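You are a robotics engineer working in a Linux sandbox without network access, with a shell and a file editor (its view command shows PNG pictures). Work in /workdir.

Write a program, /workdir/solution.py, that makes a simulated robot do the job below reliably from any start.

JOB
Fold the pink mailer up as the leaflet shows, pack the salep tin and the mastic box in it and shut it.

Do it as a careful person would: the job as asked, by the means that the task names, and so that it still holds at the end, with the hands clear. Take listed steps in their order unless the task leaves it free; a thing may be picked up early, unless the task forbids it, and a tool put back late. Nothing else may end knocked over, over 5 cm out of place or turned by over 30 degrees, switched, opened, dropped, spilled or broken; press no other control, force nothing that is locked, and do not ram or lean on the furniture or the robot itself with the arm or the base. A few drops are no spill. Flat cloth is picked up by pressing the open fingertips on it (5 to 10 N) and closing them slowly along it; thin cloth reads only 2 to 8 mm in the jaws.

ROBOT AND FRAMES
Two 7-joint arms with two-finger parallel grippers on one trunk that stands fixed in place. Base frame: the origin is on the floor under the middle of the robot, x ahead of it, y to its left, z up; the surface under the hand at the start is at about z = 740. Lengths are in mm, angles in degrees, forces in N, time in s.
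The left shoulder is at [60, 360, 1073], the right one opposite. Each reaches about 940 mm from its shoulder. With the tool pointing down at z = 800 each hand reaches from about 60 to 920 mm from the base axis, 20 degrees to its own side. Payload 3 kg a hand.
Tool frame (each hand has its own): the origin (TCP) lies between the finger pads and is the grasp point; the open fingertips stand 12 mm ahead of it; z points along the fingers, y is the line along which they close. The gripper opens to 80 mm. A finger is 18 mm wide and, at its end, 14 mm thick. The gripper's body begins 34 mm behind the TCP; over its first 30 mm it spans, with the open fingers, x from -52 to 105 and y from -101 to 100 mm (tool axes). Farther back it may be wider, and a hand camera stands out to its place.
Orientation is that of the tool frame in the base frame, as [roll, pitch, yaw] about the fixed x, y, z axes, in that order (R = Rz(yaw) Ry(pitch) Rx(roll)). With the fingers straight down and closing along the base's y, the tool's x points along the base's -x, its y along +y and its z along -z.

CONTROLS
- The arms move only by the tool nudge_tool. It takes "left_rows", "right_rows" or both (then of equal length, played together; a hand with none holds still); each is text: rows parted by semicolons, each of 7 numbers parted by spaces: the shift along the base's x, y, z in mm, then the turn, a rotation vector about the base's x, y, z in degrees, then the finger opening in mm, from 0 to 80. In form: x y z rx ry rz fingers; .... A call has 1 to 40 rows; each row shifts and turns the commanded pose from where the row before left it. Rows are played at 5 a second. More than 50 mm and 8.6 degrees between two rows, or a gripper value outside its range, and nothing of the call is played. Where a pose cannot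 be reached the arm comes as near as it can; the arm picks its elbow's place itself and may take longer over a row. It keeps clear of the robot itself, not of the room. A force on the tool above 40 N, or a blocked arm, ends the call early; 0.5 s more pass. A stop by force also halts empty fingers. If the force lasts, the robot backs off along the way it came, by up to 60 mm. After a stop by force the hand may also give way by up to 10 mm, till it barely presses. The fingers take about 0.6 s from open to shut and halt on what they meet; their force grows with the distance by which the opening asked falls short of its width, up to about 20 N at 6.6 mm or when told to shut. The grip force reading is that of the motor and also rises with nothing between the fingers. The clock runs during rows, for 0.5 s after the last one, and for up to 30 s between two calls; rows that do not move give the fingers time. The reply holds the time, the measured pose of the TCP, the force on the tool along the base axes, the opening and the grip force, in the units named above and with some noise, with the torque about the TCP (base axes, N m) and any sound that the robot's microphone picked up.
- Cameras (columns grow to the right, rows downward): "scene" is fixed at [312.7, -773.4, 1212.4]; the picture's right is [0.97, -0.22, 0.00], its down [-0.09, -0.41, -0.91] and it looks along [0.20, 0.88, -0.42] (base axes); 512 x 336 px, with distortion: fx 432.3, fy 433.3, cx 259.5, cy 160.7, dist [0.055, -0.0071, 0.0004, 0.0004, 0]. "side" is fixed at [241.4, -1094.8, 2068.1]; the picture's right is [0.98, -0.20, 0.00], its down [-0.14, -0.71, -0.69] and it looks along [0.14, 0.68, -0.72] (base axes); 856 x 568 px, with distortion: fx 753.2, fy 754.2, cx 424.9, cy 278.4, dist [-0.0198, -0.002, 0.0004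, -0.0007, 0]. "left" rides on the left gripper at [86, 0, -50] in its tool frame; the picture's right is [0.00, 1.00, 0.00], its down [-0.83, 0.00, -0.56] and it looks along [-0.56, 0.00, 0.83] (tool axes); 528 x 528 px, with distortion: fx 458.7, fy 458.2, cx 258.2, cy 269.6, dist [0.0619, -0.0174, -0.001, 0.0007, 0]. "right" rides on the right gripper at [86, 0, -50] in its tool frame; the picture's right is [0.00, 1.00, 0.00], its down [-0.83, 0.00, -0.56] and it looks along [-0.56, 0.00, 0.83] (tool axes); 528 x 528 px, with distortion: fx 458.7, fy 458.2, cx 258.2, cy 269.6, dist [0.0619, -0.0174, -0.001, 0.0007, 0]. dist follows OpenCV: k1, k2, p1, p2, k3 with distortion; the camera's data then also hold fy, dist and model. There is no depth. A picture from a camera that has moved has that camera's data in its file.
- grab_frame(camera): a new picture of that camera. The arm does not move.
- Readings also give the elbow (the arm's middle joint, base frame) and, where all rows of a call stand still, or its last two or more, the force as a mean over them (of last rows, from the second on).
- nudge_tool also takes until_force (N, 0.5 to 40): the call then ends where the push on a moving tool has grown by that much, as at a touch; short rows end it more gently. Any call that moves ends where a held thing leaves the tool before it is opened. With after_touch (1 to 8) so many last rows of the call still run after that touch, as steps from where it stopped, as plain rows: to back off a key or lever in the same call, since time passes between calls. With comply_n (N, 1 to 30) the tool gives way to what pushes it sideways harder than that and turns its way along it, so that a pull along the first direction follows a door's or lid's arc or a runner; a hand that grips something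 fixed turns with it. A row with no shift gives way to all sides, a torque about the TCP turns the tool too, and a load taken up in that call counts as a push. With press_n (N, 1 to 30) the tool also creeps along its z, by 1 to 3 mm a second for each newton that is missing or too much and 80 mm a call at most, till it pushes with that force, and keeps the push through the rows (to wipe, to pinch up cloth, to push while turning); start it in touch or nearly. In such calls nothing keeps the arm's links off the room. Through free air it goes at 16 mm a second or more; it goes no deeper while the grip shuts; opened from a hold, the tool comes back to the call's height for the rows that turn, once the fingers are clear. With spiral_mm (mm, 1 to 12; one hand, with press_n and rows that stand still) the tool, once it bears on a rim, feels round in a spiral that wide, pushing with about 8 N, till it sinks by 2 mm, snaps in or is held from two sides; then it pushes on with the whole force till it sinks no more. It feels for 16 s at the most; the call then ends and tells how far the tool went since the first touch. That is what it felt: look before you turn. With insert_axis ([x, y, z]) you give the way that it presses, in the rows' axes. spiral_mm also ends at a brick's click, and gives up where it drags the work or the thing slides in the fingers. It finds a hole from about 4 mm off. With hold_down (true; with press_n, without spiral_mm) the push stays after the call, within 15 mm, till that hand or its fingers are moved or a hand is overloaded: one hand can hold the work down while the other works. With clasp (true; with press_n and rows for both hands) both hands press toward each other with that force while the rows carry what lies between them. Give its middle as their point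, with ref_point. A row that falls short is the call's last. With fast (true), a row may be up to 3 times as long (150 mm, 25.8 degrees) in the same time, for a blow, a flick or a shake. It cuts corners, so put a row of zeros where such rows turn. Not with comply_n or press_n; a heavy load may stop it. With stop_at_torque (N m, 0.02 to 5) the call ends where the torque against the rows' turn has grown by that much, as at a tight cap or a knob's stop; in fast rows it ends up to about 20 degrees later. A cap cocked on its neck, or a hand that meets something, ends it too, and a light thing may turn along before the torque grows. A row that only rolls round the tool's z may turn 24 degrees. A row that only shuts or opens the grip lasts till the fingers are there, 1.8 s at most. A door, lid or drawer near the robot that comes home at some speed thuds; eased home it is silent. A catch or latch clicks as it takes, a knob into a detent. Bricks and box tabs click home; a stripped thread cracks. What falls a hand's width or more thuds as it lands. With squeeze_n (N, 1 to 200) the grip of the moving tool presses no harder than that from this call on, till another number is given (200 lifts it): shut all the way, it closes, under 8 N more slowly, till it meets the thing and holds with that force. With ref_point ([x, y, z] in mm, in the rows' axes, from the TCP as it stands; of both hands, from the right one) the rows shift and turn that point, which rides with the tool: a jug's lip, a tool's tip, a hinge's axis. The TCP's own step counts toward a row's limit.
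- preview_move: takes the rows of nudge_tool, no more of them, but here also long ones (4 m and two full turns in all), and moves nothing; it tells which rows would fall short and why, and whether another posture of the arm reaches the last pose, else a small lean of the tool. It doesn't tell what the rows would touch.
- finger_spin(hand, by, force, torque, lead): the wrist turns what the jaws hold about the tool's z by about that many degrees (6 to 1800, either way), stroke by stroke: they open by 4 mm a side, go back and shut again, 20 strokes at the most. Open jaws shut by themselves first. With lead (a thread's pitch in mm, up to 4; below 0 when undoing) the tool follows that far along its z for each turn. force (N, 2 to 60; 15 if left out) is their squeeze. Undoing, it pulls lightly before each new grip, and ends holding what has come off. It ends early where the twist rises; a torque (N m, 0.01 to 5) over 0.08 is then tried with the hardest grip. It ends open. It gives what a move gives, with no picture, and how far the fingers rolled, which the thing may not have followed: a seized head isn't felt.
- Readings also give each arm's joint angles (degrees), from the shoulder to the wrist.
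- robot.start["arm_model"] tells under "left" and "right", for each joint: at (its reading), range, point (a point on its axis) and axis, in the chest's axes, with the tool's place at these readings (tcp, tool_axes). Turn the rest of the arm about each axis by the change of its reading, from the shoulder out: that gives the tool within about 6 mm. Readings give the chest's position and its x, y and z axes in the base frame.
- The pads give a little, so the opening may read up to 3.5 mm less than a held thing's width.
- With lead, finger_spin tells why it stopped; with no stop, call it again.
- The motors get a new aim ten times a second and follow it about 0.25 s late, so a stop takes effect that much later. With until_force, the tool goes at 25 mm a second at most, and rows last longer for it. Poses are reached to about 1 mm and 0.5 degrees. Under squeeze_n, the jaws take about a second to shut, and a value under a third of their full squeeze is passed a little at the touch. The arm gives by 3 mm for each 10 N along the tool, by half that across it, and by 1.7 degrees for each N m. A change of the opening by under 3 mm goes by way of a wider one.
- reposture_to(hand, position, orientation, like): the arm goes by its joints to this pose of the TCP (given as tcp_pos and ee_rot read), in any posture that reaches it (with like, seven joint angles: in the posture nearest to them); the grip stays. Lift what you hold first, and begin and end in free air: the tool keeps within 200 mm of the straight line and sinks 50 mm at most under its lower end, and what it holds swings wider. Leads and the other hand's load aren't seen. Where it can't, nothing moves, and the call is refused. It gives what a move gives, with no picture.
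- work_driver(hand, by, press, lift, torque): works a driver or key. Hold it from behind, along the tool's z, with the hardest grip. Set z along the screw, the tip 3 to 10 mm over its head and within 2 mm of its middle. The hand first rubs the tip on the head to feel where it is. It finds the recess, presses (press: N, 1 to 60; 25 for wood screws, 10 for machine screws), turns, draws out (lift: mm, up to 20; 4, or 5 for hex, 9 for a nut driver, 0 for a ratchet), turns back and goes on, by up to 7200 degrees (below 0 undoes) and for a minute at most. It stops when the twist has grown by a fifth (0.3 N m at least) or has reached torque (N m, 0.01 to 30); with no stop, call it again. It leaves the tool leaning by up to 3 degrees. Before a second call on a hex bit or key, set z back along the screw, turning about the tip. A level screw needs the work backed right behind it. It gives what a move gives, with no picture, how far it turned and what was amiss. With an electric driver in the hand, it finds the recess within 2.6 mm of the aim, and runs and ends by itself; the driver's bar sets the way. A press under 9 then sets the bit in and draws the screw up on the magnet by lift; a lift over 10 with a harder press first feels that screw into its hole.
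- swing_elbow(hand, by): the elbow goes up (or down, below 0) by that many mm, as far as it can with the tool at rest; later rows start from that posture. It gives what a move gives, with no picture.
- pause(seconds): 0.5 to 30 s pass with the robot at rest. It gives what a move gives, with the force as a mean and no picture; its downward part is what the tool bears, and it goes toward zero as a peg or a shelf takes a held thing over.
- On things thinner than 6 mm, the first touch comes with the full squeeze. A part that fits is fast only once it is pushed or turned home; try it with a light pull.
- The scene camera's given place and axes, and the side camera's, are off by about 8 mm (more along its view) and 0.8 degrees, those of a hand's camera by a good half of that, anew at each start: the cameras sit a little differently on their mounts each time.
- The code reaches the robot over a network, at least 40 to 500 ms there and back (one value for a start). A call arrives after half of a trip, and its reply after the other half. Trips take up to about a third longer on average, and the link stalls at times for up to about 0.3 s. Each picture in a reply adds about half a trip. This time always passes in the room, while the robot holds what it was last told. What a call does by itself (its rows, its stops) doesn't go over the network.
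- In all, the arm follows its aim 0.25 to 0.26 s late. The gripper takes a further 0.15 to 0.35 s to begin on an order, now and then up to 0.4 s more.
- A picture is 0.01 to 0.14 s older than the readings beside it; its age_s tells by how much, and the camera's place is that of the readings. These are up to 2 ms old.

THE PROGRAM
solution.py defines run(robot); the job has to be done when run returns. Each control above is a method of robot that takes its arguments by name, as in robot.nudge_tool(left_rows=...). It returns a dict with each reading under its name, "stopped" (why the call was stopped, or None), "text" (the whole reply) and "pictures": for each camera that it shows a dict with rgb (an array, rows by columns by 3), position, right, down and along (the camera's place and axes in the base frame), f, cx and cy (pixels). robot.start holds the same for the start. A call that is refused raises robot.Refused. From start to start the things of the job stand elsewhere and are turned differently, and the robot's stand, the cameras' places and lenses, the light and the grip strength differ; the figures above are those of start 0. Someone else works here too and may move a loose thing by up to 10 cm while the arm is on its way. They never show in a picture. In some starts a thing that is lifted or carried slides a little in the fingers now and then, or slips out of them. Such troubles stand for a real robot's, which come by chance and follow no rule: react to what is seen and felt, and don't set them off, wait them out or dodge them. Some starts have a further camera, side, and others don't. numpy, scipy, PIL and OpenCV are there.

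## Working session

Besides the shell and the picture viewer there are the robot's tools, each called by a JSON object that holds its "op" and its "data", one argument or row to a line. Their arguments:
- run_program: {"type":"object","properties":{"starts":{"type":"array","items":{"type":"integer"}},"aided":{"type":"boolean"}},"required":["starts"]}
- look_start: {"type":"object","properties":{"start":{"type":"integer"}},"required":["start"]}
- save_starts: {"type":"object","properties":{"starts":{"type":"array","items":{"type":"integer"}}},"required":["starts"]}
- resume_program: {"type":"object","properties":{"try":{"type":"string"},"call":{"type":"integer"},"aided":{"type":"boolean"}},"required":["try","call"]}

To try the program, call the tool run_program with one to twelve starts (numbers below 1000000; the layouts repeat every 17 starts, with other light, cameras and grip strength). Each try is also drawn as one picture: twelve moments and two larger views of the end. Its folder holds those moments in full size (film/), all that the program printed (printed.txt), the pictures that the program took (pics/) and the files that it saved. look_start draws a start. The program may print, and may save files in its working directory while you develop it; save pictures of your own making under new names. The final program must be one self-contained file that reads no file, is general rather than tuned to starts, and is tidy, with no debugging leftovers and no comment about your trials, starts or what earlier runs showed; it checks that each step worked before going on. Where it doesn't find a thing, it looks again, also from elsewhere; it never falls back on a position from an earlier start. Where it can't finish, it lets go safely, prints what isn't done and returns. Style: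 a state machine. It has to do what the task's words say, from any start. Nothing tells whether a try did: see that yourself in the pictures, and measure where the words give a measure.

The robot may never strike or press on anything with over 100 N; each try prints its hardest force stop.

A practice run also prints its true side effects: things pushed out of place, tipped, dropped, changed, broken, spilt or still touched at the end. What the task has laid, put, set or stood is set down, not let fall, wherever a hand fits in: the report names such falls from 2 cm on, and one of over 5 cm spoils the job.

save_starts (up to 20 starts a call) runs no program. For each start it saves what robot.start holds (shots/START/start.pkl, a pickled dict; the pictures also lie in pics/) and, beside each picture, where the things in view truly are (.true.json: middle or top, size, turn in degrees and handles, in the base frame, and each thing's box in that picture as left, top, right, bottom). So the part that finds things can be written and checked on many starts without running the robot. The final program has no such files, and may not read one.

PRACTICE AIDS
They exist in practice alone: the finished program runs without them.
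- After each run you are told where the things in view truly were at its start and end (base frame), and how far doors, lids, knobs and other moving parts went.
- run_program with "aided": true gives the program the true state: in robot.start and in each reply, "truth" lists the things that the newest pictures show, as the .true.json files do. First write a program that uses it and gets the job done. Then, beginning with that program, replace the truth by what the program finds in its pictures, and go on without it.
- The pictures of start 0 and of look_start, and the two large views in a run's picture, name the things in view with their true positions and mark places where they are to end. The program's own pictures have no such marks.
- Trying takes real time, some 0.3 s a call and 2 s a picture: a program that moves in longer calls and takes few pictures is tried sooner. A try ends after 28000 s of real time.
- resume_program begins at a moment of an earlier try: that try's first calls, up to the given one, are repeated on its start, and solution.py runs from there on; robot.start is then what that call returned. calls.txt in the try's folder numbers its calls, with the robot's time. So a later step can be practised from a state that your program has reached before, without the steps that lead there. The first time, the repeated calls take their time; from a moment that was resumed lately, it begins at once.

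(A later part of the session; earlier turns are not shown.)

View /workdir/pics/m.png

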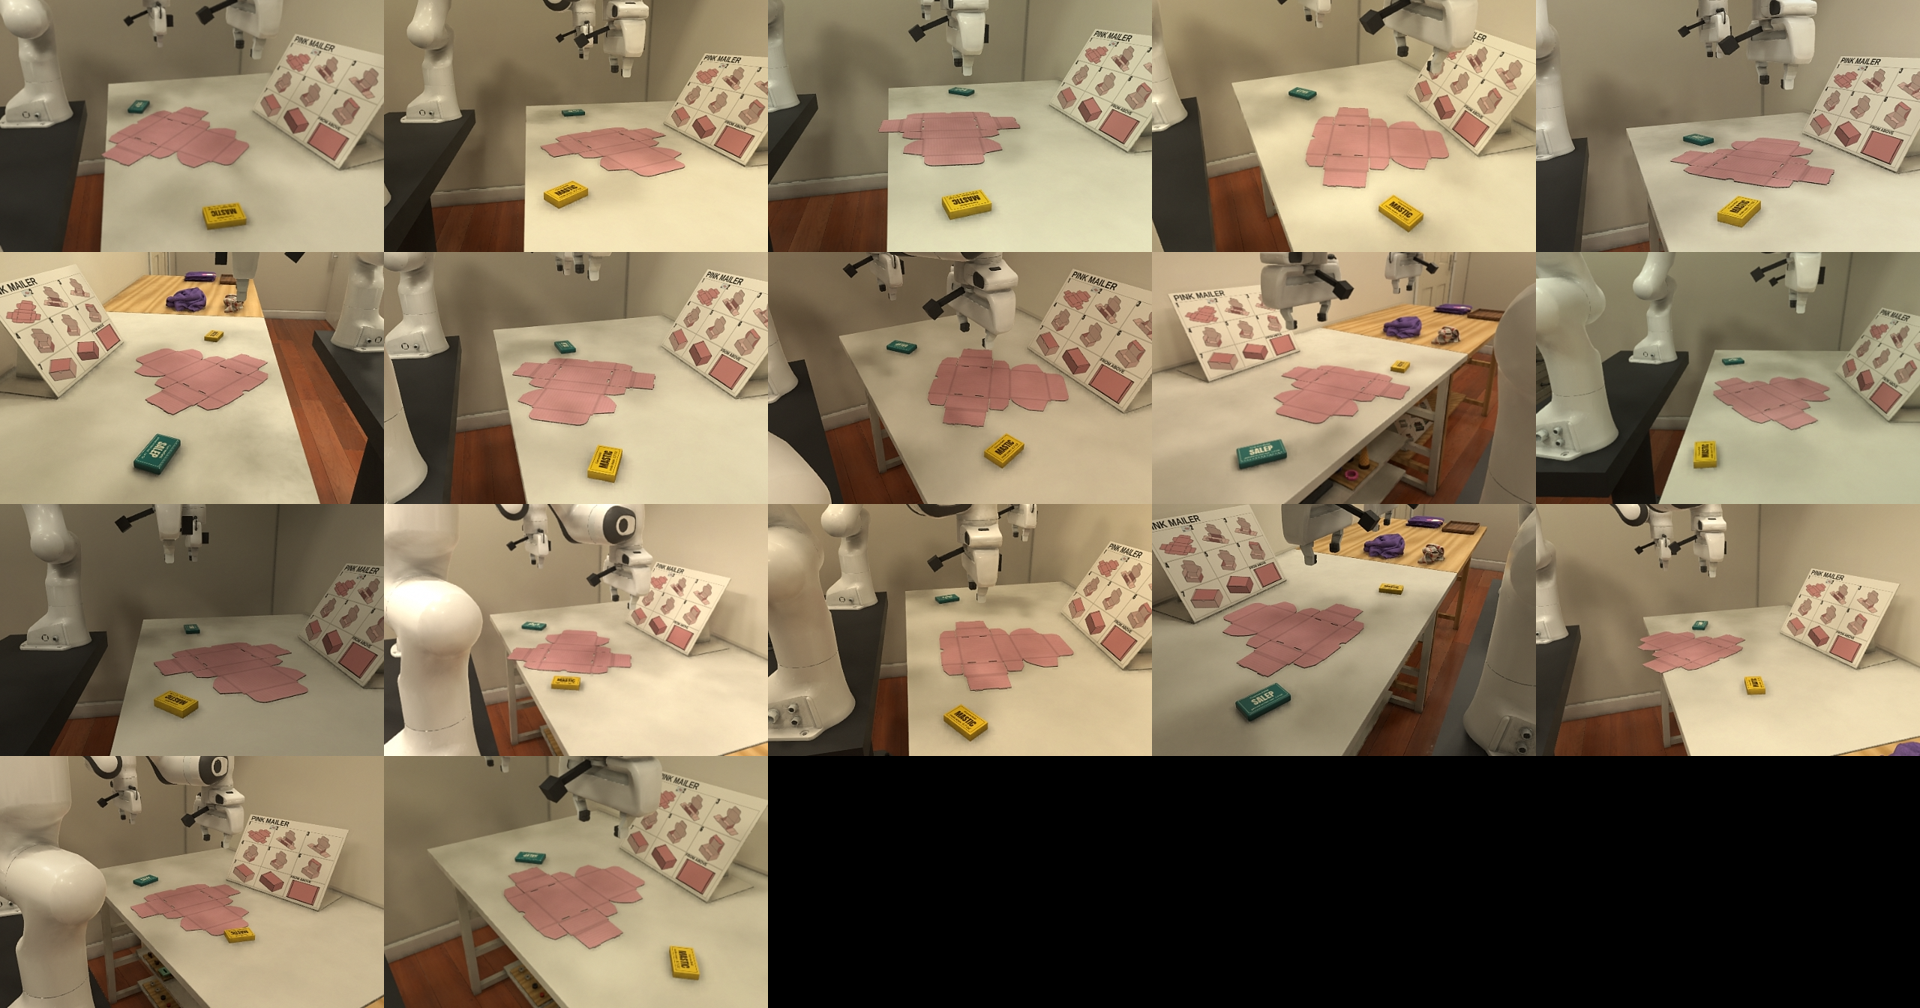

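```bash
cd /workdir; cat dev/core.py; cat dev/dbg.py
```

```text
import re
import time
from dataclasses import dataclass, replace

import cv2
import numpy as np
from scipy.spatial.transform import Rotation

TABLE = 740.0
LEFT, RIGHT = -1, 1
NAME = {LEFT: 'left', RIGHT: 'right'}
UPRIGHT = Rotation.from_euler('x', 180, degrees=True)
DOWN = [0, 0, -1]


def vec(*v):
    return np.array(v, float)


def sin(a):
    return np.sin(np.radians(a))


def cos(a):
    return np.cos(np.radians(a))


def wrap(a, middle=0.0):
    return (a - middle + 180) % 360 - 180 + middle


def attitude(az, lean, tilt):
    """The camera's side faces az; the fingers point towards it by lean and to its left by tilt."""
    return Rotation.from_euler('ZYX', [az, -lean, tilt], degrees=True) * UPRIGHT


@dataclass(frozen=True)
class Pose:
    p: np.ndarray
    az: float
    lean: float = 0.0
    tilt: float = 0.0
    grip: float = None

    @property
    def R(self):
        return attitude(self.az, self.lean, self.tilt)

    def moved(self, d):
        return replace(self, p=self.p + d)

    def up(self, dz):
        return self.moved(vec(0, 0, dz))

    def opened(self, grip):
        return replace(self, grip=grip)

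    def flipped(self):
        """The same places for the fingers, with the camera on the other side."""
        return replace(self, az=self.az + 180, lean=-self.lean, tilt=-self.tilt)


@dataclass(frozen=True)
class Frame:
    """A place on the table. In the mailer's, x runs along the long side and y towards the lid."""
    x: float
    y: float
    yaw: float

    def along(self, x, y, z=0.0):
        return vec(x * cos(self.yaw) - y * sin(self.yaw), x * sin(self.yaw) + y * cos(self.yaw), z)

    def point(self, x, y, z=0.0):
        return vec(self.x, self.y, TABLE) + self.along(x, y, z)

    def local(self, p):
        return Frame(0, 0, -self.yaw).along(*(p - vec(self.x, self.y, TABLE)))

    def pose(self, side, at, az, lean=0.0, tilt=0.0, grip=None, ref=(0, 0, 0), flip=False):
        """The pose that brings the tool's point ref to at; written for the right, mirrored for the left."""
        pose = Pose(self.point(side * at[0], at[1], at[2]), self.yaw + (az if side == RIGHT else 180 - az),
                    lean, side * tilt, grip)
        pose = pose.moved(-pose.R.apply(vec(ref[0], side * ref[1], ref[2])))
        return pose.flipped() if flip else pose


class Hands:
    """Turns ways through poses into rows and keeps track of the commanded poses."""

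    def __init__(self, robot):
        self.robot = robot
        self.reply = robot.start
        self.aim = {}
        for side in NAME:
            self.aim[side] = self.measured(side).opened(float(np.clip(round(self.opening(side)), 0, 80)))

    def read(self, side, what):
        return np.array(self.reply[f'{NAME[side]}_{what}'], float)

    def opening(self, side):
        return float(self.read(side, 'opening'))

    def measured(self, side):
        turn = Rotation.from_euler('xyz', self.read(side, 'ee_rot'), degrees=True) * UPRIGHT.inv()
        az, pitch, tilt = turn.as_euler('ZYX', degrees=True)
        return Pose(self.read(side, 'tcp_pos'), wrap(az, -120 * side), -pitch, tilt)

    def rows(self, side, way, step, turn):
        """The rows that lead through the poses of way, each with the number of the pose it heads for."""
        here, rows, heading = self.aim[side], [], []
        for k, goal in enumerate(way):
            goal = replace(goal, az=wrap(goal.az, -120 * side), grip=here.grip if goal.grip is None else goal.grip)
            shift = goal.p - here.p
            angles = vec(here.az, here.lean, here.tilt)
            swing = vec(goal.az, goal.lean, goal.tilt) - angles
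            n = int(max(1, np.ceil(np.linalg.norm(shift) / step - 1e-6), np.ceil(np.abs(swing).sum() / turn - 1e-6)))
            for i in range(n):
                before, after = attitude(*angles + swing * i / n), attitude(*angles + swing * (i + 1) / n)
                rows.append([*shift / n, *(after * before.inv()).as_rotvec(degrees=True), goal.grip])
                heading.append(k)
            here = goal
        return rows, heading, here

    def move(self, ways, step=45.0, turn=8.0, wait=0, **options):
        """Plays a way (a list of poses) for each hand named. Gives what is left of the ways after a stop."""
        plans = {side: self.rows(side, way, step, turn) for side, way in ways.items()}
        n = max(len(rows) for rows, _, _ in plans.values()) + wait
        for rows, heading, end in plans.values():
            heading += heading[-1:] * (n - len(rows))
            rows += [[0] * 6 + [end.grip]] * (n - len(rows))
        for i in range(0, n, 40):
            text = {f'{NAME[side]}_rows': ';'.join(' '.join(f'{v:.3f}' for v in row) for row in rows[i:i + 40])
                    for side, (rows, _, _) in plans.items()}
            self.reply = self.robot.nudge_tool(**text, **options)
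            if self.reply['stopped']:
                row = re.search(r'stopped in row (\d+)', self.reply['text'])
                row = min(i + (int(row[1]) - 1 if row else 0), n - 1)
                for side, (rows, _, _) in plans.items():
                    self.aim[side] = self.aim[side].opened(rows[row][6])
                self.sync()
                return {side: ways[side][heading[row]:] for side, (_, heading, _) in plans.items()}
        for side, (_, _, end) in plans.items():
            if 'press_n' in options:
                end = end.up(self.measured(side).p[2] - end.p[2])
            self.aim[side] = end
        return {}

    def sync(self):
        for side in NAME:
            self.aim[side] = self.measured(side).opened(self.aim[side].grip)

    def press(self, sides, force, axis=DOWN, rows=5, **options):
        return self.move({side: [self.aim[side]] for side in sides}, wait=rows - 1, press_n=force,
                         insert_axis=list(map(float, axis)), **options)


# ---- development only
import inspect
fm = lambda v: '['+' '.join('%.1f' % x for x in v)+']'
SHORT = {'front wall':'F','back wall':'B','lid':'LID','tuck flap':'T','left front ear':'lfe','right front ear':'rfe','left back ear':'lbe','right back ear':'rbe',
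 'left outer wall':'lo','left wall top':'lt','left inner wall':'li','right outer wall':'ro','right wall top':'rt','right inner wall':'ri','left lid wing':'lw','right lid wing':'rw'}
class Spy:
    def __init__(s, robot):
        s.robot = robot; s.start = robot.start; s.Refused = robot.Refused; s.n = 0; s.tr = {}; s.take(robot.start); s.tag = ''; s.fake = type(robot).__name__ == 'Fake'
    def log(s, *a):
        if type(s.robot).__name__ == 'Fake': print(*a)
        else:
            with open('log.txt', 'a') as f: print(*a, file=f)
    def take(s, r):
        s.fresh = set()
        for t in r.get('truth', []): s.tr[t['name']] = t; s.fresh.add(t['name'])
    def frame(s):
        m = s.tr['pink mailer']; yaw = m['yaw']
        ax = [t['axis'] for n, t in s.tr.items() if not s.fake and n in s.fresh and n.endswith(('front wall', 'back wall', 'outer wall'))]
        if ax: yaw += np.mean([0]+[(np.degrees(np.arctan2(a[1], a[0]))-yaw+45) % 90-45 for a in ax])
        return Frame(m['centre'][0], m['centre'][1], yaw)
    def expect(s, G=None, **angles):
        if type(s.robot).__name__ == "Fake": s.robot.expect(G, angles); s.take(s.robot.reply())
    def angle(s, k):
        return [s.tr.get('pink mailer '+n, {'now': 72})['now'] for n, v in SHORT.items() if v == k][0]
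    def ang(s):
        m = s.tr.get('pink mailer')
        if not m: return ''
        return ' '.join('%s=%.0f' % (v, s.tr['pink mailer '+k]['now']) for k, v in SHORT.items() if 'pink mailer '+k in s.fresh and abs(s.tr['pink mailer '+k]['now']) >= 1) + \
          ' | m %d %d %d y%d t%s' % (*m.get('centre'), m.get('yaw'), m.get('tilt'))
    def __getattr__(s, name):
        def call(**kw):
            r = getattr(s.robot, name)(**kw); s.n += 1; s.take(r); out = []
            fr = [f for f in inspect.stack(0)[1:] if f.function not in ('move', 'go', 'press', 'call', 'both', '<lambda>')][0]
            F = s.frame() if 'pink mailer' in s.tr else Frame(0, 0, 0)
            for h in ('left', 'right'):
                if h+'_rows' in kw or kw.get('hand') == h:
                    out.append('%s%s f%s g%.1f' % (h[0].upper(), fm(F.local(np.array(r[h+'_tcp_pos']))), fm(Frame(0,0,-F.yaw).along(*r[h+'_force'])), r[h+'_opening']))
            snd = [l[:170] for l in r['text'].split('\n') if not l.startswith(('left_', 'right_', 'chest', 'clock', 'stops so far')) and "joints allow" not in l] if name != 'grab_frame' else [kw['camera']]
            s.log('#%d %s:%d%s t=%.0f %s | %s %s' % (s.n, fr.function, fr.lineno, s.tag, r.get('clock', 0), ' '.join(out), s.ang(), ' / '.join(snd))); s.tag = ''
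            if 'left_joint angles' in r and type(s.robot).__name__ != 'Fake':
                with open('q.txt', 'a') as f: print(s.n, *[v for h in ('left', 'right') for v in (*r[h+'_joint angles'], r[h+'_opening'])], file=f)
            return r
        return call
```

```bash
cd /workdir; cat dev/job.py; cat dev/x1.py; cat dev/x2.py
```

```text
INNER, OUTER = (-9, 0, 12.4), (9, 0, 12.4)
HALF_Y, HALF_X, WALL, BACK, LID, TUCK, STRIP = 56.6, 88.3, 57.6, 57.8, 109.8, 51.3, 120.2
KEY = {LEFT: 'l', RIGHT: 'r'}

class Failed(Exception): pass

def rim(crease, radius, angle, y=0, face=1.5):
    """A point of a flap's underside."""
    return (crease + radius*cos(angle) + face*sin(angle), y, 1.5 + radius*sin(angle) - face*cos(angle))

def between(a, b, k):
    return Frame(a.x+(b.x-a.x)*k, a.y+(b.y-a.y)*k, a.yaw+wrap(b.yaw-a.yaw)*k)

class Job:
    def __init__(s, robot, lead=None):
        s.spy = Spy(robot); s.H = Hands(s.spy); M = s.spy.frame(); s.held = {}
        s.cx = float(np.clip(M.x, 530, 600)); s.lead = lead or (RIGHT if cos(M.yaw) < 0 else LEFT)
    def locate(s):
        s.M = s.spy.frame(); s.G = Frame(s.M.x, s.M.y, s.M.yaw+90*s.lead)
    def rest(s, side): return Pose(vec(540, -330*side, TABLE+230), -90*side, grip=None)
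    def go(s, ways, **kw):
        H = s.H
        for i in range(4):
            ways = H.move(ways, **kw)
            if not ways: return
            s.spy.log('STOPPED', H.reply['stopped'])
            text = H.reply['text']; side = LEFT if '(left hand)' in text else RIGHT
            if 'force on the tool passed' in text and side not in s.held: break
            for h, push in s.held.items():
                if h not in ways: s.bear(h, push)
        raise Failed('stopped')
    def dwell(s, seconds):
        while seconds > 0: s.spy.pause(seconds=min(30, seconds)); seconds -= 30
    def park(s):
        H = s.H
        for name in ('salep tin', 'mastic box'):
          for i in range(3):
            t = s.spy.tr[name]; x, y, _ = t['centre']; side = LEFT if y > 0 else RIGHT
            if np.hypot(x-s.cx, y) > 370: break
            az = min((t['yaw'], t['yaw']+180), key=lambda a: abs(wrap(a+90*side)))
            a = Pose(vec(x, y, TABLE+17), az, grip=80); b = Pose(vec(s.cx, -380*side, TABLE+17.5), 0 if abs(wrap(az)) < 90 else 180, grip=0)
            H.move({side: [a.up(150), a.up(30)], -side: [s.rest(-side)]}); H.move({side: [a]}, step=10)
            H.move({side: [a.opened(0)]}, wait=3)
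            H.move({side: [a.opened(0).up(50), b.up(50), b.up(8), b]}, step=30, wait=1)
            H.move({side: [b.opened(80)]}, wait=2); H.move({side: [b.opened(80).up(120)]})
    def bear(s, side, push, tries=9):
        H = s.H
        for i in range(tries):
            miss = push + H.read(side, 'force')
            if np.linalg.norm(miss) < 1.5+.05*np.linalg.norm(push) or s.spy.fake: return True
            d = miss*.35
            H.move({side: [H.aim[side].moved(d*min(1, 4/np.linalg.norm(d)))]}, step=1.5, wait=3)
        return False
    def hold(s, side, pose, force, sideways=vec(0, 0, 0)):
        s.held[side] = vec(0, 0, -force)+sideways
        s.go({side: [pose.up(17), pose.up(10), pose.up(6), pose.up(4), pose.up(2)]}, step=8, wait=3)
        return s.bear(side, s.held[side])
    def touch(s, side, pose):
        H = s.H
        s.go({side: [pose.up(13), pose.up(6), pose.up(3), pose.up(1), pose.up(-.5)]}, step=12, wait=3)
        for i in range(6):
            if H.read(side, 'force')[2] > 1.5 or s.spy.fake: break
            s.go({side: [H.aim[side].up(-1)]}, wait=3)
    def drag(s, step=3.0, force=5):
        H = s.H; goal = Frame(s.cx, 50*s.lead, 90+90*s.lead)
        for i in range(3):
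            s.locate(); M = s.M
            if abs(wrap(goal.yaw-M.yaw)) < 10 and abs(goal.x-M.x) < 25 and abs(goal.y-M.y) < 40: return
            spot = max(((x, y) for x in (-112, 112) for y in (-55, 55)), key=lambda p: min(F.along(*p)[1] for F in (M, goal)))
            def at(k, side):
                F = between(M, goal, k); d = -side*F.along(*spot)
                return Pose(F.point(0, 0, 15.4)+d, np.degrees(np.arctan2(d[1], d[0])), grip=0)
            s.go({h: [at(0, h).up(120)] for h in NAME}); H.sync()
            s.go({h: [at(0, h).up(15), at(0, h).up(6), at(0, h).up(2)] for h in NAME}, step=25, wait=2)
            H.press(NAME, force, rows=6)
            length = max(sum(np.linalg.norm(at(k+.1, h).p-at(k, h).p) for k in np.arange(0, 1.1, .1)) for h in NAME)
            ks = np.linspace(0, 1.12, int(length/step)+2)[1:]
            s.go({h: [replace(at(k, h), p=vec(*at(k, h).p[:2], H.aim[h].p[2])) for k in ks] for h in NAME}, press_n=force, insert_axis=DOWN)
            s.spy.expect(goal)
            s.go({h: [H.aim[h].up(4), H.aim[h].up(25), H.aim[h].up(110)] for h in NAME}); H.sync()
    def pry(s, side, P, radius, force, inward):
        """The finger stands on the table beside an edge: presses against it. Gives where it is and the spring's way."""
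        H = s.H
        s.go({side: [H.aim[side].moved(inward*4.5)]}, step=2, wait=3)
        s.bear(side, inward*force + vec(0, 0, -.5), 7)
        if -H.read(side, 'force') @ inward < force*.6 and not s.spy.fake: raise Failed('no edge')
        error = (H.measured(side).p - P(0, radius).p) @ inward; load = (H.aim[side].p - H.measured(side).p) @ inward
        s.spy.log('error %.1f load %.1f' % (error, load))
        return inward*(min(error, 0) + max(error-1, 0)), load
    def lift(s, side, crease, radius, back, force=8.5):
        H = s.H; G = s.G; inward = G.along(-side, 0, 0)
        P = lambda t, r: G.pose(side, rim(crease, r, t, 24), 90, 0, np.interp(t, (16, 52), (-1, 18)), grip=0, ref=(0, -14, 12.4))
        hold = G.pose(-side, (back-crease, 8, 0), 0, -27, grip=80, ref=OUTER); at = P(0, radius+5)
        s.go({side: [at.up(110)]}); s.go({-side: [hold.up(110)]}); H.sync()
        s.go({side: [at.up(25)], -side: [hold.up(25)]}, wait=1)
        s.touch(side, at); s.hold(-side, hold, 18, -3.5*inward)
        e, load = s.pry(side, P, radius, force, inward)
        s.go({side: [P(t, radius-load).moved(e) for t in np.arange(4, 41, 4)]+[P(t, radius-np.interp(t, (40, 60), (load, 10))).moved(e) for t in np.arange(44, 61, 4)]}, wait=1)
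        s.go({side: [P(50, radius-6), P(40, radius+2), P(40, radius+22)]}, step=15)
        s.go({-side: [hold.up(4), hold.up(30)]}, step=15); s.held.pop(-side)
    def crease(s, side, G, target):
        """Presses the wall under the fingertips down until it lies at the target angle."""
        H = s.H; inward = G.along(-side, 0, 0)
        for i in range(14):
            pose = H.measured(side); x, _, z = G.local(pose.p + pose.R.apply(INNER))
            u, w = side*x-HALF_Y, z-1.5; angle = np.degrees(np.arctan2(w, u) + 1.5/np.hypot(u, w)); force = H.read(side, 'force')
            s.spy.log('crease %.1f r %.1f' % (angle, np.hypot(u, w)))
            if angle > target-.7 or s.spy.fake: break
            down = np.clip(min(.8*(target-angle), .5*(17-force[2])), 0, 4)
            s.go({side: [H.aim[side].moved(vec(0, 0, -down) + inward*.4*(.3*force[2]+1+force @ inward))]}, step=2.5, wait=7)
        s.go({side: [H.aim[side].up(max(0, force[2]-8)*.4)]}, wait=25)
        pose = H.measured(side); x, _, z = G.local(pose.p + pose.R.apply(INNER)); u, w = side*x-HALF_Y, z-1.5
        s.spy.log('creased %.1f' % np.degrees(np.arctan2(w, u) + 1.5/np.hypot(u, w)))
    def over(s, side, crease, radius, back, start, end, target=None):
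        H = s.H; G = s.G; inward = G.along(-side, 0, 0)
        P = lambda t, r, lean=-25: G.pose(side, rim(crease, r, t), 0, lean, grip=30, ref=INNER)
        hold = G.pose(-side, (back-crease, 0, 0), 0, -25, grip=70, ref=OUTER); a = P(start, radius-8).moved(-20*inward)
        s.go({side: [a.up(40).moved(-15*inward)], -side: [hold.up(25)]})
        s.go({side: [a]}, wait=1); s.hold(-side, hold, 16, -2*inward)
        s.go({side: [P(t, radius-10) for t in np.linspace(start, end, 20)]}, step=8, wait=2)
        if target: s.crease(side, G, target)
        s.go({side: [P(t, radius-10, -20) for t in np.linspace(end, end/2-5, 5)[1:]]+[P(end/2-5, radius-10, -20).moved(vec(0, 0, 50)-20*inward)]}, step=18)
        s.go({-side: [hold.up(4), hold.up(30), hold.up(100)]}); s.held.pop(-side)
    def front(s):
        for i in range(4):
            s.locate(); s.lift(-s.lead, HALF_Y, WALL, 88, 8.5+i); s.spy.expect(F=25)
            if s.spy.angle('F') > 17: break
            s.go({-s.lead: [s.H.aim[-s.lead].up(60)]})
        else: raise Failed('front')
        s.locate(); s.over(-s.lead, HALF_Y, WALL, 125, 24, 136, s.P[0]); s.spy.expect(F=88, lfe=-10, rfe=-10)
    def back(s):
        H = s.H; t = s.lead; cr = HALF_Y+BACK+LID
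        for i in range(4):
            s.locate(); s.lift(t, cr, TUCK, 88, 8.5+i); s.spy.expect(T=25)
            if s.spy.angle('T') > 17: break
            s.go({t: [s.H.aim[t].up(60)]})
        else: raise Failed('tuck')
        s.locate(); s.over(t, cr, TUCK, 95, 21, 120); s.spy.expect(T=62)
        s.go({-t: [s.rest(-t)]})
        s.locate(); M = s.M
        def grip(M, b, tau, g=0):
            p = vec(HALF_Y, 1.5) + (BACK+LID)*vec(cos(b), sin(b)) + (TUCK-3.6)*vec(cos(tau), sin(tau))
            return Frame(M.x, M.y, M.yaw+90*t).pose(t, (p[0], 28, p[1]), 90, 0, 90-tau, grip=g, flip=True)
        a = grip(M, 0, 66, 40)
        s.go({t: [a.moved(a.R.apply([0, 0, -45]))]}); s.go({t: [a]}, step=15, wait=1); s.go({t: [a.opened(0)]}, wait=3)
        if H.opening(t) < 1.5 and not s.spy.fake: raise Failed('tuck')
        goal = Frame(float(np.clip(s.cx-80, 490, 520)), -60*t, 270)
        s.go({t: [grip(between(M, goal, k), 0, 66+26*min(1, 3*k)).up(5) for k in np.linspace(0, 1, 18)]+[grip(goal, 0, 92)]}, step=25, wait=1); s.spy.expect(goal, T=92)
        s.M = goal; s.hold_strip(-t)
        tau = lambda b: np.interp(b, (0, 80, 142), (92, 92, 120))
        s.go({t: [grip(goal, b, tau(b)) for b in np.linspace(0, 142, 26)[1:]]}, step=20, wait=1); s.spy.expect(B=138, T=-25)
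        s.dwell(6)
        s.go({t: [grip(goal, b, tau(b)-10) for b in np.linspace(142, 80, 8)[1:]]}, step=25, wait=1); s.spy.expect(B=77, T=0, LID=2)
        s.go({t: [H.aim[t].opened(50)]}, wait=2)
        s.go({t: [H.aim[t].up(40), H.aim[t].up(40).moved(vec(0, -200*t, 0))]})
    def crease_back(s):
        H = s.H; t = s.lead; s.locate(); G = s.G
        P = lambda a, y=34: G.pose(t, rim(HALF_Y, 47, a, y), 0, np.interp(a, (60, 115), (-31, -8)), grip=30, ref=INNER)
        a = P(35).moved(G.along(t*30, 0, 0)); aside = G.along(0, -250, 0)
        s.go({t: [a.moved(aside).up(170), a.moved(aside).up(20), a]})
        for a0, a1 in ((35, 70), (70, 100), (100, 120), (120, 138)):
            s.go({t: [P(a) for a in np.linspace(a0, a1, 5)]}, step=10, wait=2); s.spy.expect(B=max(a1, 60+a1/2))
        s.crease(t, G, s.P[1]); s.spy.expect(B=150)
        s.go({t: [P(a) for a in np.linspace(138, 35, 12)]+[a]}, step=15); s.spy.expect(B=88, lbe=-10, rbe=-10)
        s.go({t: [a.moved(aside).up(20), a.moved(aside).up(80)]})
    def hold_strip(s, side):
        strip = s.M.pose(side, (188, 0, 0), 0, -20, grip=70, ref=OUTER)
        s.go({side: [strip.up(100), strip.up(25)]}, wait=1); s.hold(side, strip, 16)
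    def check(s, k, lo, hi=200):
        if not s.spy.fake and not lo <= s.spy.angle(k) <= hi: raise Failed('%s = %.0f' % (k, s.spy.angle(k)))
    def back_ear(s, side, right=False, end=146):
        H = s.H; s.locate(); M = s.M; k = 'lr'[side > 0]
        def back(a):
            g = np.interp(a, (40, 90), (78, 36)); r = np.interp(a, (60, 100), (35, 43))
            return M.pose(side, (85+r*cos(a)+1.5*sin(a), 57.5-r*sin(a)+1.5*cos(a), 35), -min(a, 90), -27, 0, grip=g, ref=(-9, -g/2, 12.4))
        a = back(-22).moved(M.along(0, 2, 0)); out = M.along(side*cos(22), sin(22))
        s.go({side: [a.moved(70*out).up(60), a.moved(45*out), a]}, step=30)
        s.go({side: [back(t) for t in np.linspace(-22, end, 22)[1:]]}, wait=1); s.spy.expect(**{k+'be': end})
        s.dwell(5)
        s.go({side: [back(t) for t in np.linspace(end, 72, 8)[1:]]}); s.spy.expect(**{k+'be': 85})
        if right:
            a = M.pose(side, (87, 22, 44), -88, -20, grip=30); b = M.pose(side, (86, 14, 37), -88, -22, grip=0)
            s.go({side: [a]}); s.go({side: [a.opened(0)]}, wait=5, squeeze_n=3)
            s.go({side: [b]}, step=3, wait=2); s.go({side: [b.opened(36)]}, wait=2, squeeze_n=200)
        s.go({side: [H.aim[side].up(45)]}); s.check(k+'be', 75)
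    def front_ear(s, side, right=False, end=150):
        H = s.H; s.locate(); M = s.M; k = 'lr'[side > 0]
        def front(a, r=38):
            return M.pose(side, (85+r*cos(a)+1.5*sin(a), -57.5+r*sin(a)-1.5*cos(a)+np.interp(a, (88, 105), (0, 2)), 30), -90, -10, -20, grip=0, ref=(np.interp(a, (88, 105), (-9, 9)), 14, 12.4))
        a = front(-25).moved(M.along(0, -10, 0))
        s.go({side: [a.up(50), a]}, step=30)
        for t0, t1 in ((-25, 65), (65, end)):
            s.go({side: [front(t) for t in np.linspace(t0, t1, 11)[1:]]}, wait=1); s.spy.expect(**{k+'fe': t1})
        s.dwell(5)
        s.go({side: [front(t) for t in np.linspace(end, 68, 9)[1:]]}); s.spy.expect(**{k+'fe': 85})
        if right:
            push = lambda x, y: M.pose(side, (x, y, 45), -90, -15, grip=0, ref=INNER)
            s.go({side: [push(115, -55), push(110, -80), push(65, -78)]}, step=25)
            s.go({side: [push(65, -56.5)]}, step=5, wait=3); s.go({side: [push(65, -75)]}, step=8)
        s.go({side: [H.aim[side].up(45)]}); s.check(k+'fe', 75)
    def hold_wall(s, side, force=14):
        s.locate(); top = s.M.pose(side, (89.3, -20, 60.6), 0, -38, grip=36, ref=(-3, 0, 12.4))
        s.go({side: [top.up(50).moved(s.M.along(side*40, 0)), top.up(25)]}, wait=1); s.hold(side, top, force, s.M.along(-side*2, 0))
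    def leave(s, side):
        a = s.H.aim[side]; s.go({side: [a.up(12), a.up(45).moved(vec(0, -30*side, 0))]}); s.held.pop(side, None)
    def reset(s, side):
        H = s.H; rest = s.rest(side); a = H.aim[side]
        s.go({side: [replace(a, p=vec(a.p[0], (a.p[1]+rest.p[1])/2, max(a.p[2], TABLE+150))), rest]})
        q = H.read(side, 'joint angles'); s.spy.log('posture', fm(q))
        if max(abs(q[0]), abs(q[2])) > 35 and not s.spy.fake:
            H.reply = s.spy.reposture_to(hand=NAME[side], position=list(rest.p), orientation=list(rest.R.as_euler('xyz', degrees=True)), like=[0, 5, 0, 130, 0, 45, -90])
            s.spy.log('posture', fm(H.read(side, 'joint angles')))
    def lid_y(s, z):
        b = s.spy.angle('B'); return HALF_Y + BACK*cos(b) + (z-59.3)*cos(b+s.spy.angle('LID'))
    def wing(s, side, end=156):
        H = s.H; s.locate(); M = s.M; k = 'lr'[side > 0]; y0 = s.lid_y(105)
        def push(a, g=36):
            r = np.interp(a, (70, 100), (37, 31)); edge = np.interp(a, (70, 100), (14, 0))
            return M.pose(side, (77+r*cos(a)+1.5*sin(a), y0-r*sin(a)+1.5*cos(a), np.interp(a, (50, 100), (102, 112))), 0, -66, grip=g, ref=(-9, g/2+edge, 12.4))
        a = push(-14); out = M.along(side*45, 0)
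        s.go({side: [a.moved(out*2).up(60), a.moved(out), a]}, step=35)
        for a0, a1 in ((-14, 45), (45, 90), (90, 125)):
            s.go({side: [push(t) for t in np.linspace(a0, a1, 8)[1:]]}, step=8, wait=1); s.spy.expect(**{k+'w': a1})
        g = 3+30*sin(end); pinch = M.pose(side, (77+30*cos(end), y0+1.5-g/2, 112), 0, -66, grip=36, ref=(-9, 0, 12.4))
        s.go({side: [pinch]}, step=5, wait=1); s.go({side: [pinch.opened(g)]}, wait=28); s.spy.expect(**{k+'w': end})
        s.go({side: [pinch.opened(36)]}, wait=2)
        s.go({side: [push(t) for t in (125, 110, 95, 80)]+[push(80).moved(out)]}, step=12); s.spy.expect(**{k+'w': 90})
    def tuck(s, side):
        H = s.H; s.locate(); M = s.M; y0 = s.lid_y(59.3); lid = s.spy.angle('B')+s.spy.angle('LID')
        def grip(lid, tau, g=0):
            p = vec(y0, 59.3) + LID*vec(cos(lid), sin(lid)) + (TUCK-8)*vec(cos(tau), sin(tau))
            return M.pose(side, (0, *p), 0, 0, tau-90, grip=g)
        a = grip(lid, lid+s.spy.angle('T'), 50)
        s.go({side: [a.up(45).moved(M.along(side*150, 0)), a.up(45)]}); s.go({side: [a]}, step=15, wait=1); s.go({side: [a.opened(0)]}, wait=3)
        for k0, k1 in ((0, .5), (.5, .75), (.75, 1)):
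            s.go({side: [grip(lid+(40-lid)*k, 90+58*k) for k in np.linspace(k0, k1, 6)[1:]]}, step=15, wait=1); s.spy.expect(LID=-48*k1, T=108*k1)
        s.dwell(5)
        s.go({side: [grip(40+28*k, 148-28*k) for k in np.linspace(0, 1, 6)[1:]]}, step=15, wait=1); s.spy.expect(LID=-20, T=50)
        s.go({side: [H.aim[side].opened(50)]}, wait=2); a = H.aim[side]
        s.go({side: [a.moved(a.R.apply([0, 0, -45])), replace(a, tilt=0).up(70).moved(M.along(side*150, -20))]})
    def side(s, side):
        H = s.H; s.locate(); M = s.M; k = 'lr'[side > 0]; R = 120.2; inward = M.along(-side, 0, 0)
        P = lambda at, tilt, lean=0, g=0, depth=0: M.pose(side, at, -90, lean, tilt, grip=g, ref=(0, g/2+14, 12.4-depth))
        a = P(rim(HALF_X, R+5, 0), 1)
        s.go({side: [a.up(60), a.up(25)]}, wait=1)
        s.touch(side, a); e, load = s.pry(side, lambda t, r: P(rim(HALF_X, r, t), 1), R, 5, inward)
        for t0, t1 in ((0, 20), (20, 42)):
            s.go({side: [P(rim(HALF_X, R-load-t/20, t), np.interp(t, (6, 25), (1, -15))).moved(e) for t in np.linspace(t0, t1, 8)[1:]]}, wait=1)
        s.spy.expect(**{k+'o': 8})
        arc = lambda t, r: P(rim(HALF_X, r, t), np.interp(t, (6, 30), (-4, -25)), np.interp(t, (30, 60), (0, -12)), 0, 9).moved(e)
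        s.go({side: [P(rim(HALF_X, R+12, 42), -15), arc(20, R+14), arc(6, R+10)]}, step=15, wait=2)
        for t0, t1 in ((6, 20), (20, 40), (40, 65)):
            s.go({side: [arc(t, R-4) for t in np.linspace(t0, t1, 7)]}, step=8, wait=1); s.spy.expect(**{k+'o': t1})
        s.go({side: [P(rim(HALF_X, R-16, t), -15, -12, 40) for t in np.linspace(70, 92, 6)]}, step=8, wait=1); s.spy.expect(**{k+'o': 90})
        def over(f, rho, g, tilt=-12, corner=14):
            top = vec(HALF_X, 59.6) + 6.7*vec(-sin(f/2), cos(f/2)); p = top + rho*vec(-sin(f), cos(f)) + 1.5*vec(cos(f), sin(f))
            return M.pose(side, (p[0], 0, p[1]), -90, -12, tilt, grip=g, ref=(0, g/2+corner, 12.4))
        for f0, f1 in ((0, 45), (45, 80)):
            s.go({side: [over(f, 42, 66) for f in np.linspace(f0, f1, 6)[1:]]}, step=8, wait=1); s.spy.expect(**{k+'t': f1/2, k+'i': f1/2})
        for f0, f1 in ((80, 110), (110, 140), (140, 160)):
            if f0 == 110: s.leave(-side)
            s.go({side: [over(f, np.interp(f, (80, 120), (38, 43)), np.interp(f, (90, 115, 140, 160), (66, 54, 42, 28)), np.interp(f, (110, 155), (-12, 0)), 0) for f in np.linspace(f0, f1, 6)[1:]]}, step=8, wait=1); s.spy.expect(**{k+'t': f1/2, k+'i': f1/2})
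        pinch = lambda z, g: M.pose(side, (90.5-max(g, 10)/2, 0, z), -90, -12, 0, grip=g)
        for z, g in ((35, 26), (35, 18), (36, 0)):
            H.move({side: [pinch(z, g)]}, wait=4); s.spy.expect(**{k+'t': 90, k+'i': 90})
        H.move({side: [pinch(36, 0)]}, wait=4, squeeze_n=6)
        for z in (33, 30, 27, 24, 21):
            H.move({side: [pinch(z, 0)]}, wait=4)
            if H.read(side, 'force')[2] > 22: break
        H.move({side: [H.aim[side].opened(70)]}, wait=3, squeeze_n=200)
        s.go({side: [pinch(50, 0).opened(70), pinch(110, 0).opened(70)]}); s.check(k+'o', 85)
def run(robot):
    J = Job(robot); H = J.H; J.P = (148, 149) if J.lead == RIGHT else (149.5, 150)
    try:
        J.park(); J.drag(); J.front(); J.back(); J.crease_back(); t = J.lead; J.back_ear(t); J.front_ear(t)
        J.reset(t); J.locate(); J.hold_strip(t); J.leave(-t); J.reset(-t)
        J.back_ear(-t, True); J.front_ear(-t, True); J.side(-t)
        J.spy.grab_frame(camera='scene'); J.spy.grab_frame(camera=NAME[-t])
        J.reset(-t); J.locate(); J.hold_strip(t); J.wing(-t)
        J.reset(-t); J.hold_wall(-t); J.leave(t); J.reset(t); J.side(t)
        J.reset(t); J.hold_wall(-t); J.wing(t); J.reset(t); J.tuck(t); J.reset(t)
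        J.spy.grab_frame(camera='scene'); J.spy.grab_frame(camera=NAME[t])
    except Failed as e: J.spy.log('FAILED', e)
def run(robot):
    J = Job(robot, RIGHT); H = J.H; J.locate(); M = J.M
    # look at the foot of the right inner wall, and at the left slots
    H.move({LEFT: [H.aim[LEFT].up(100), J.rest(LEFT)]})
    for at, az, lean, tilt in (((20, -5, 75), -90, 0, 25), ((0, -20, 60), -90, -10, 35), ((-70, -10, 50), -90, 0, 0)):
        p = M.pose(RIGHT, at, az, lean, tilt, grip=0)
        H.move({RIGHT: [p.up(40), p]}, wait=3)
        J.spy.grab_frame(camera='right')
```

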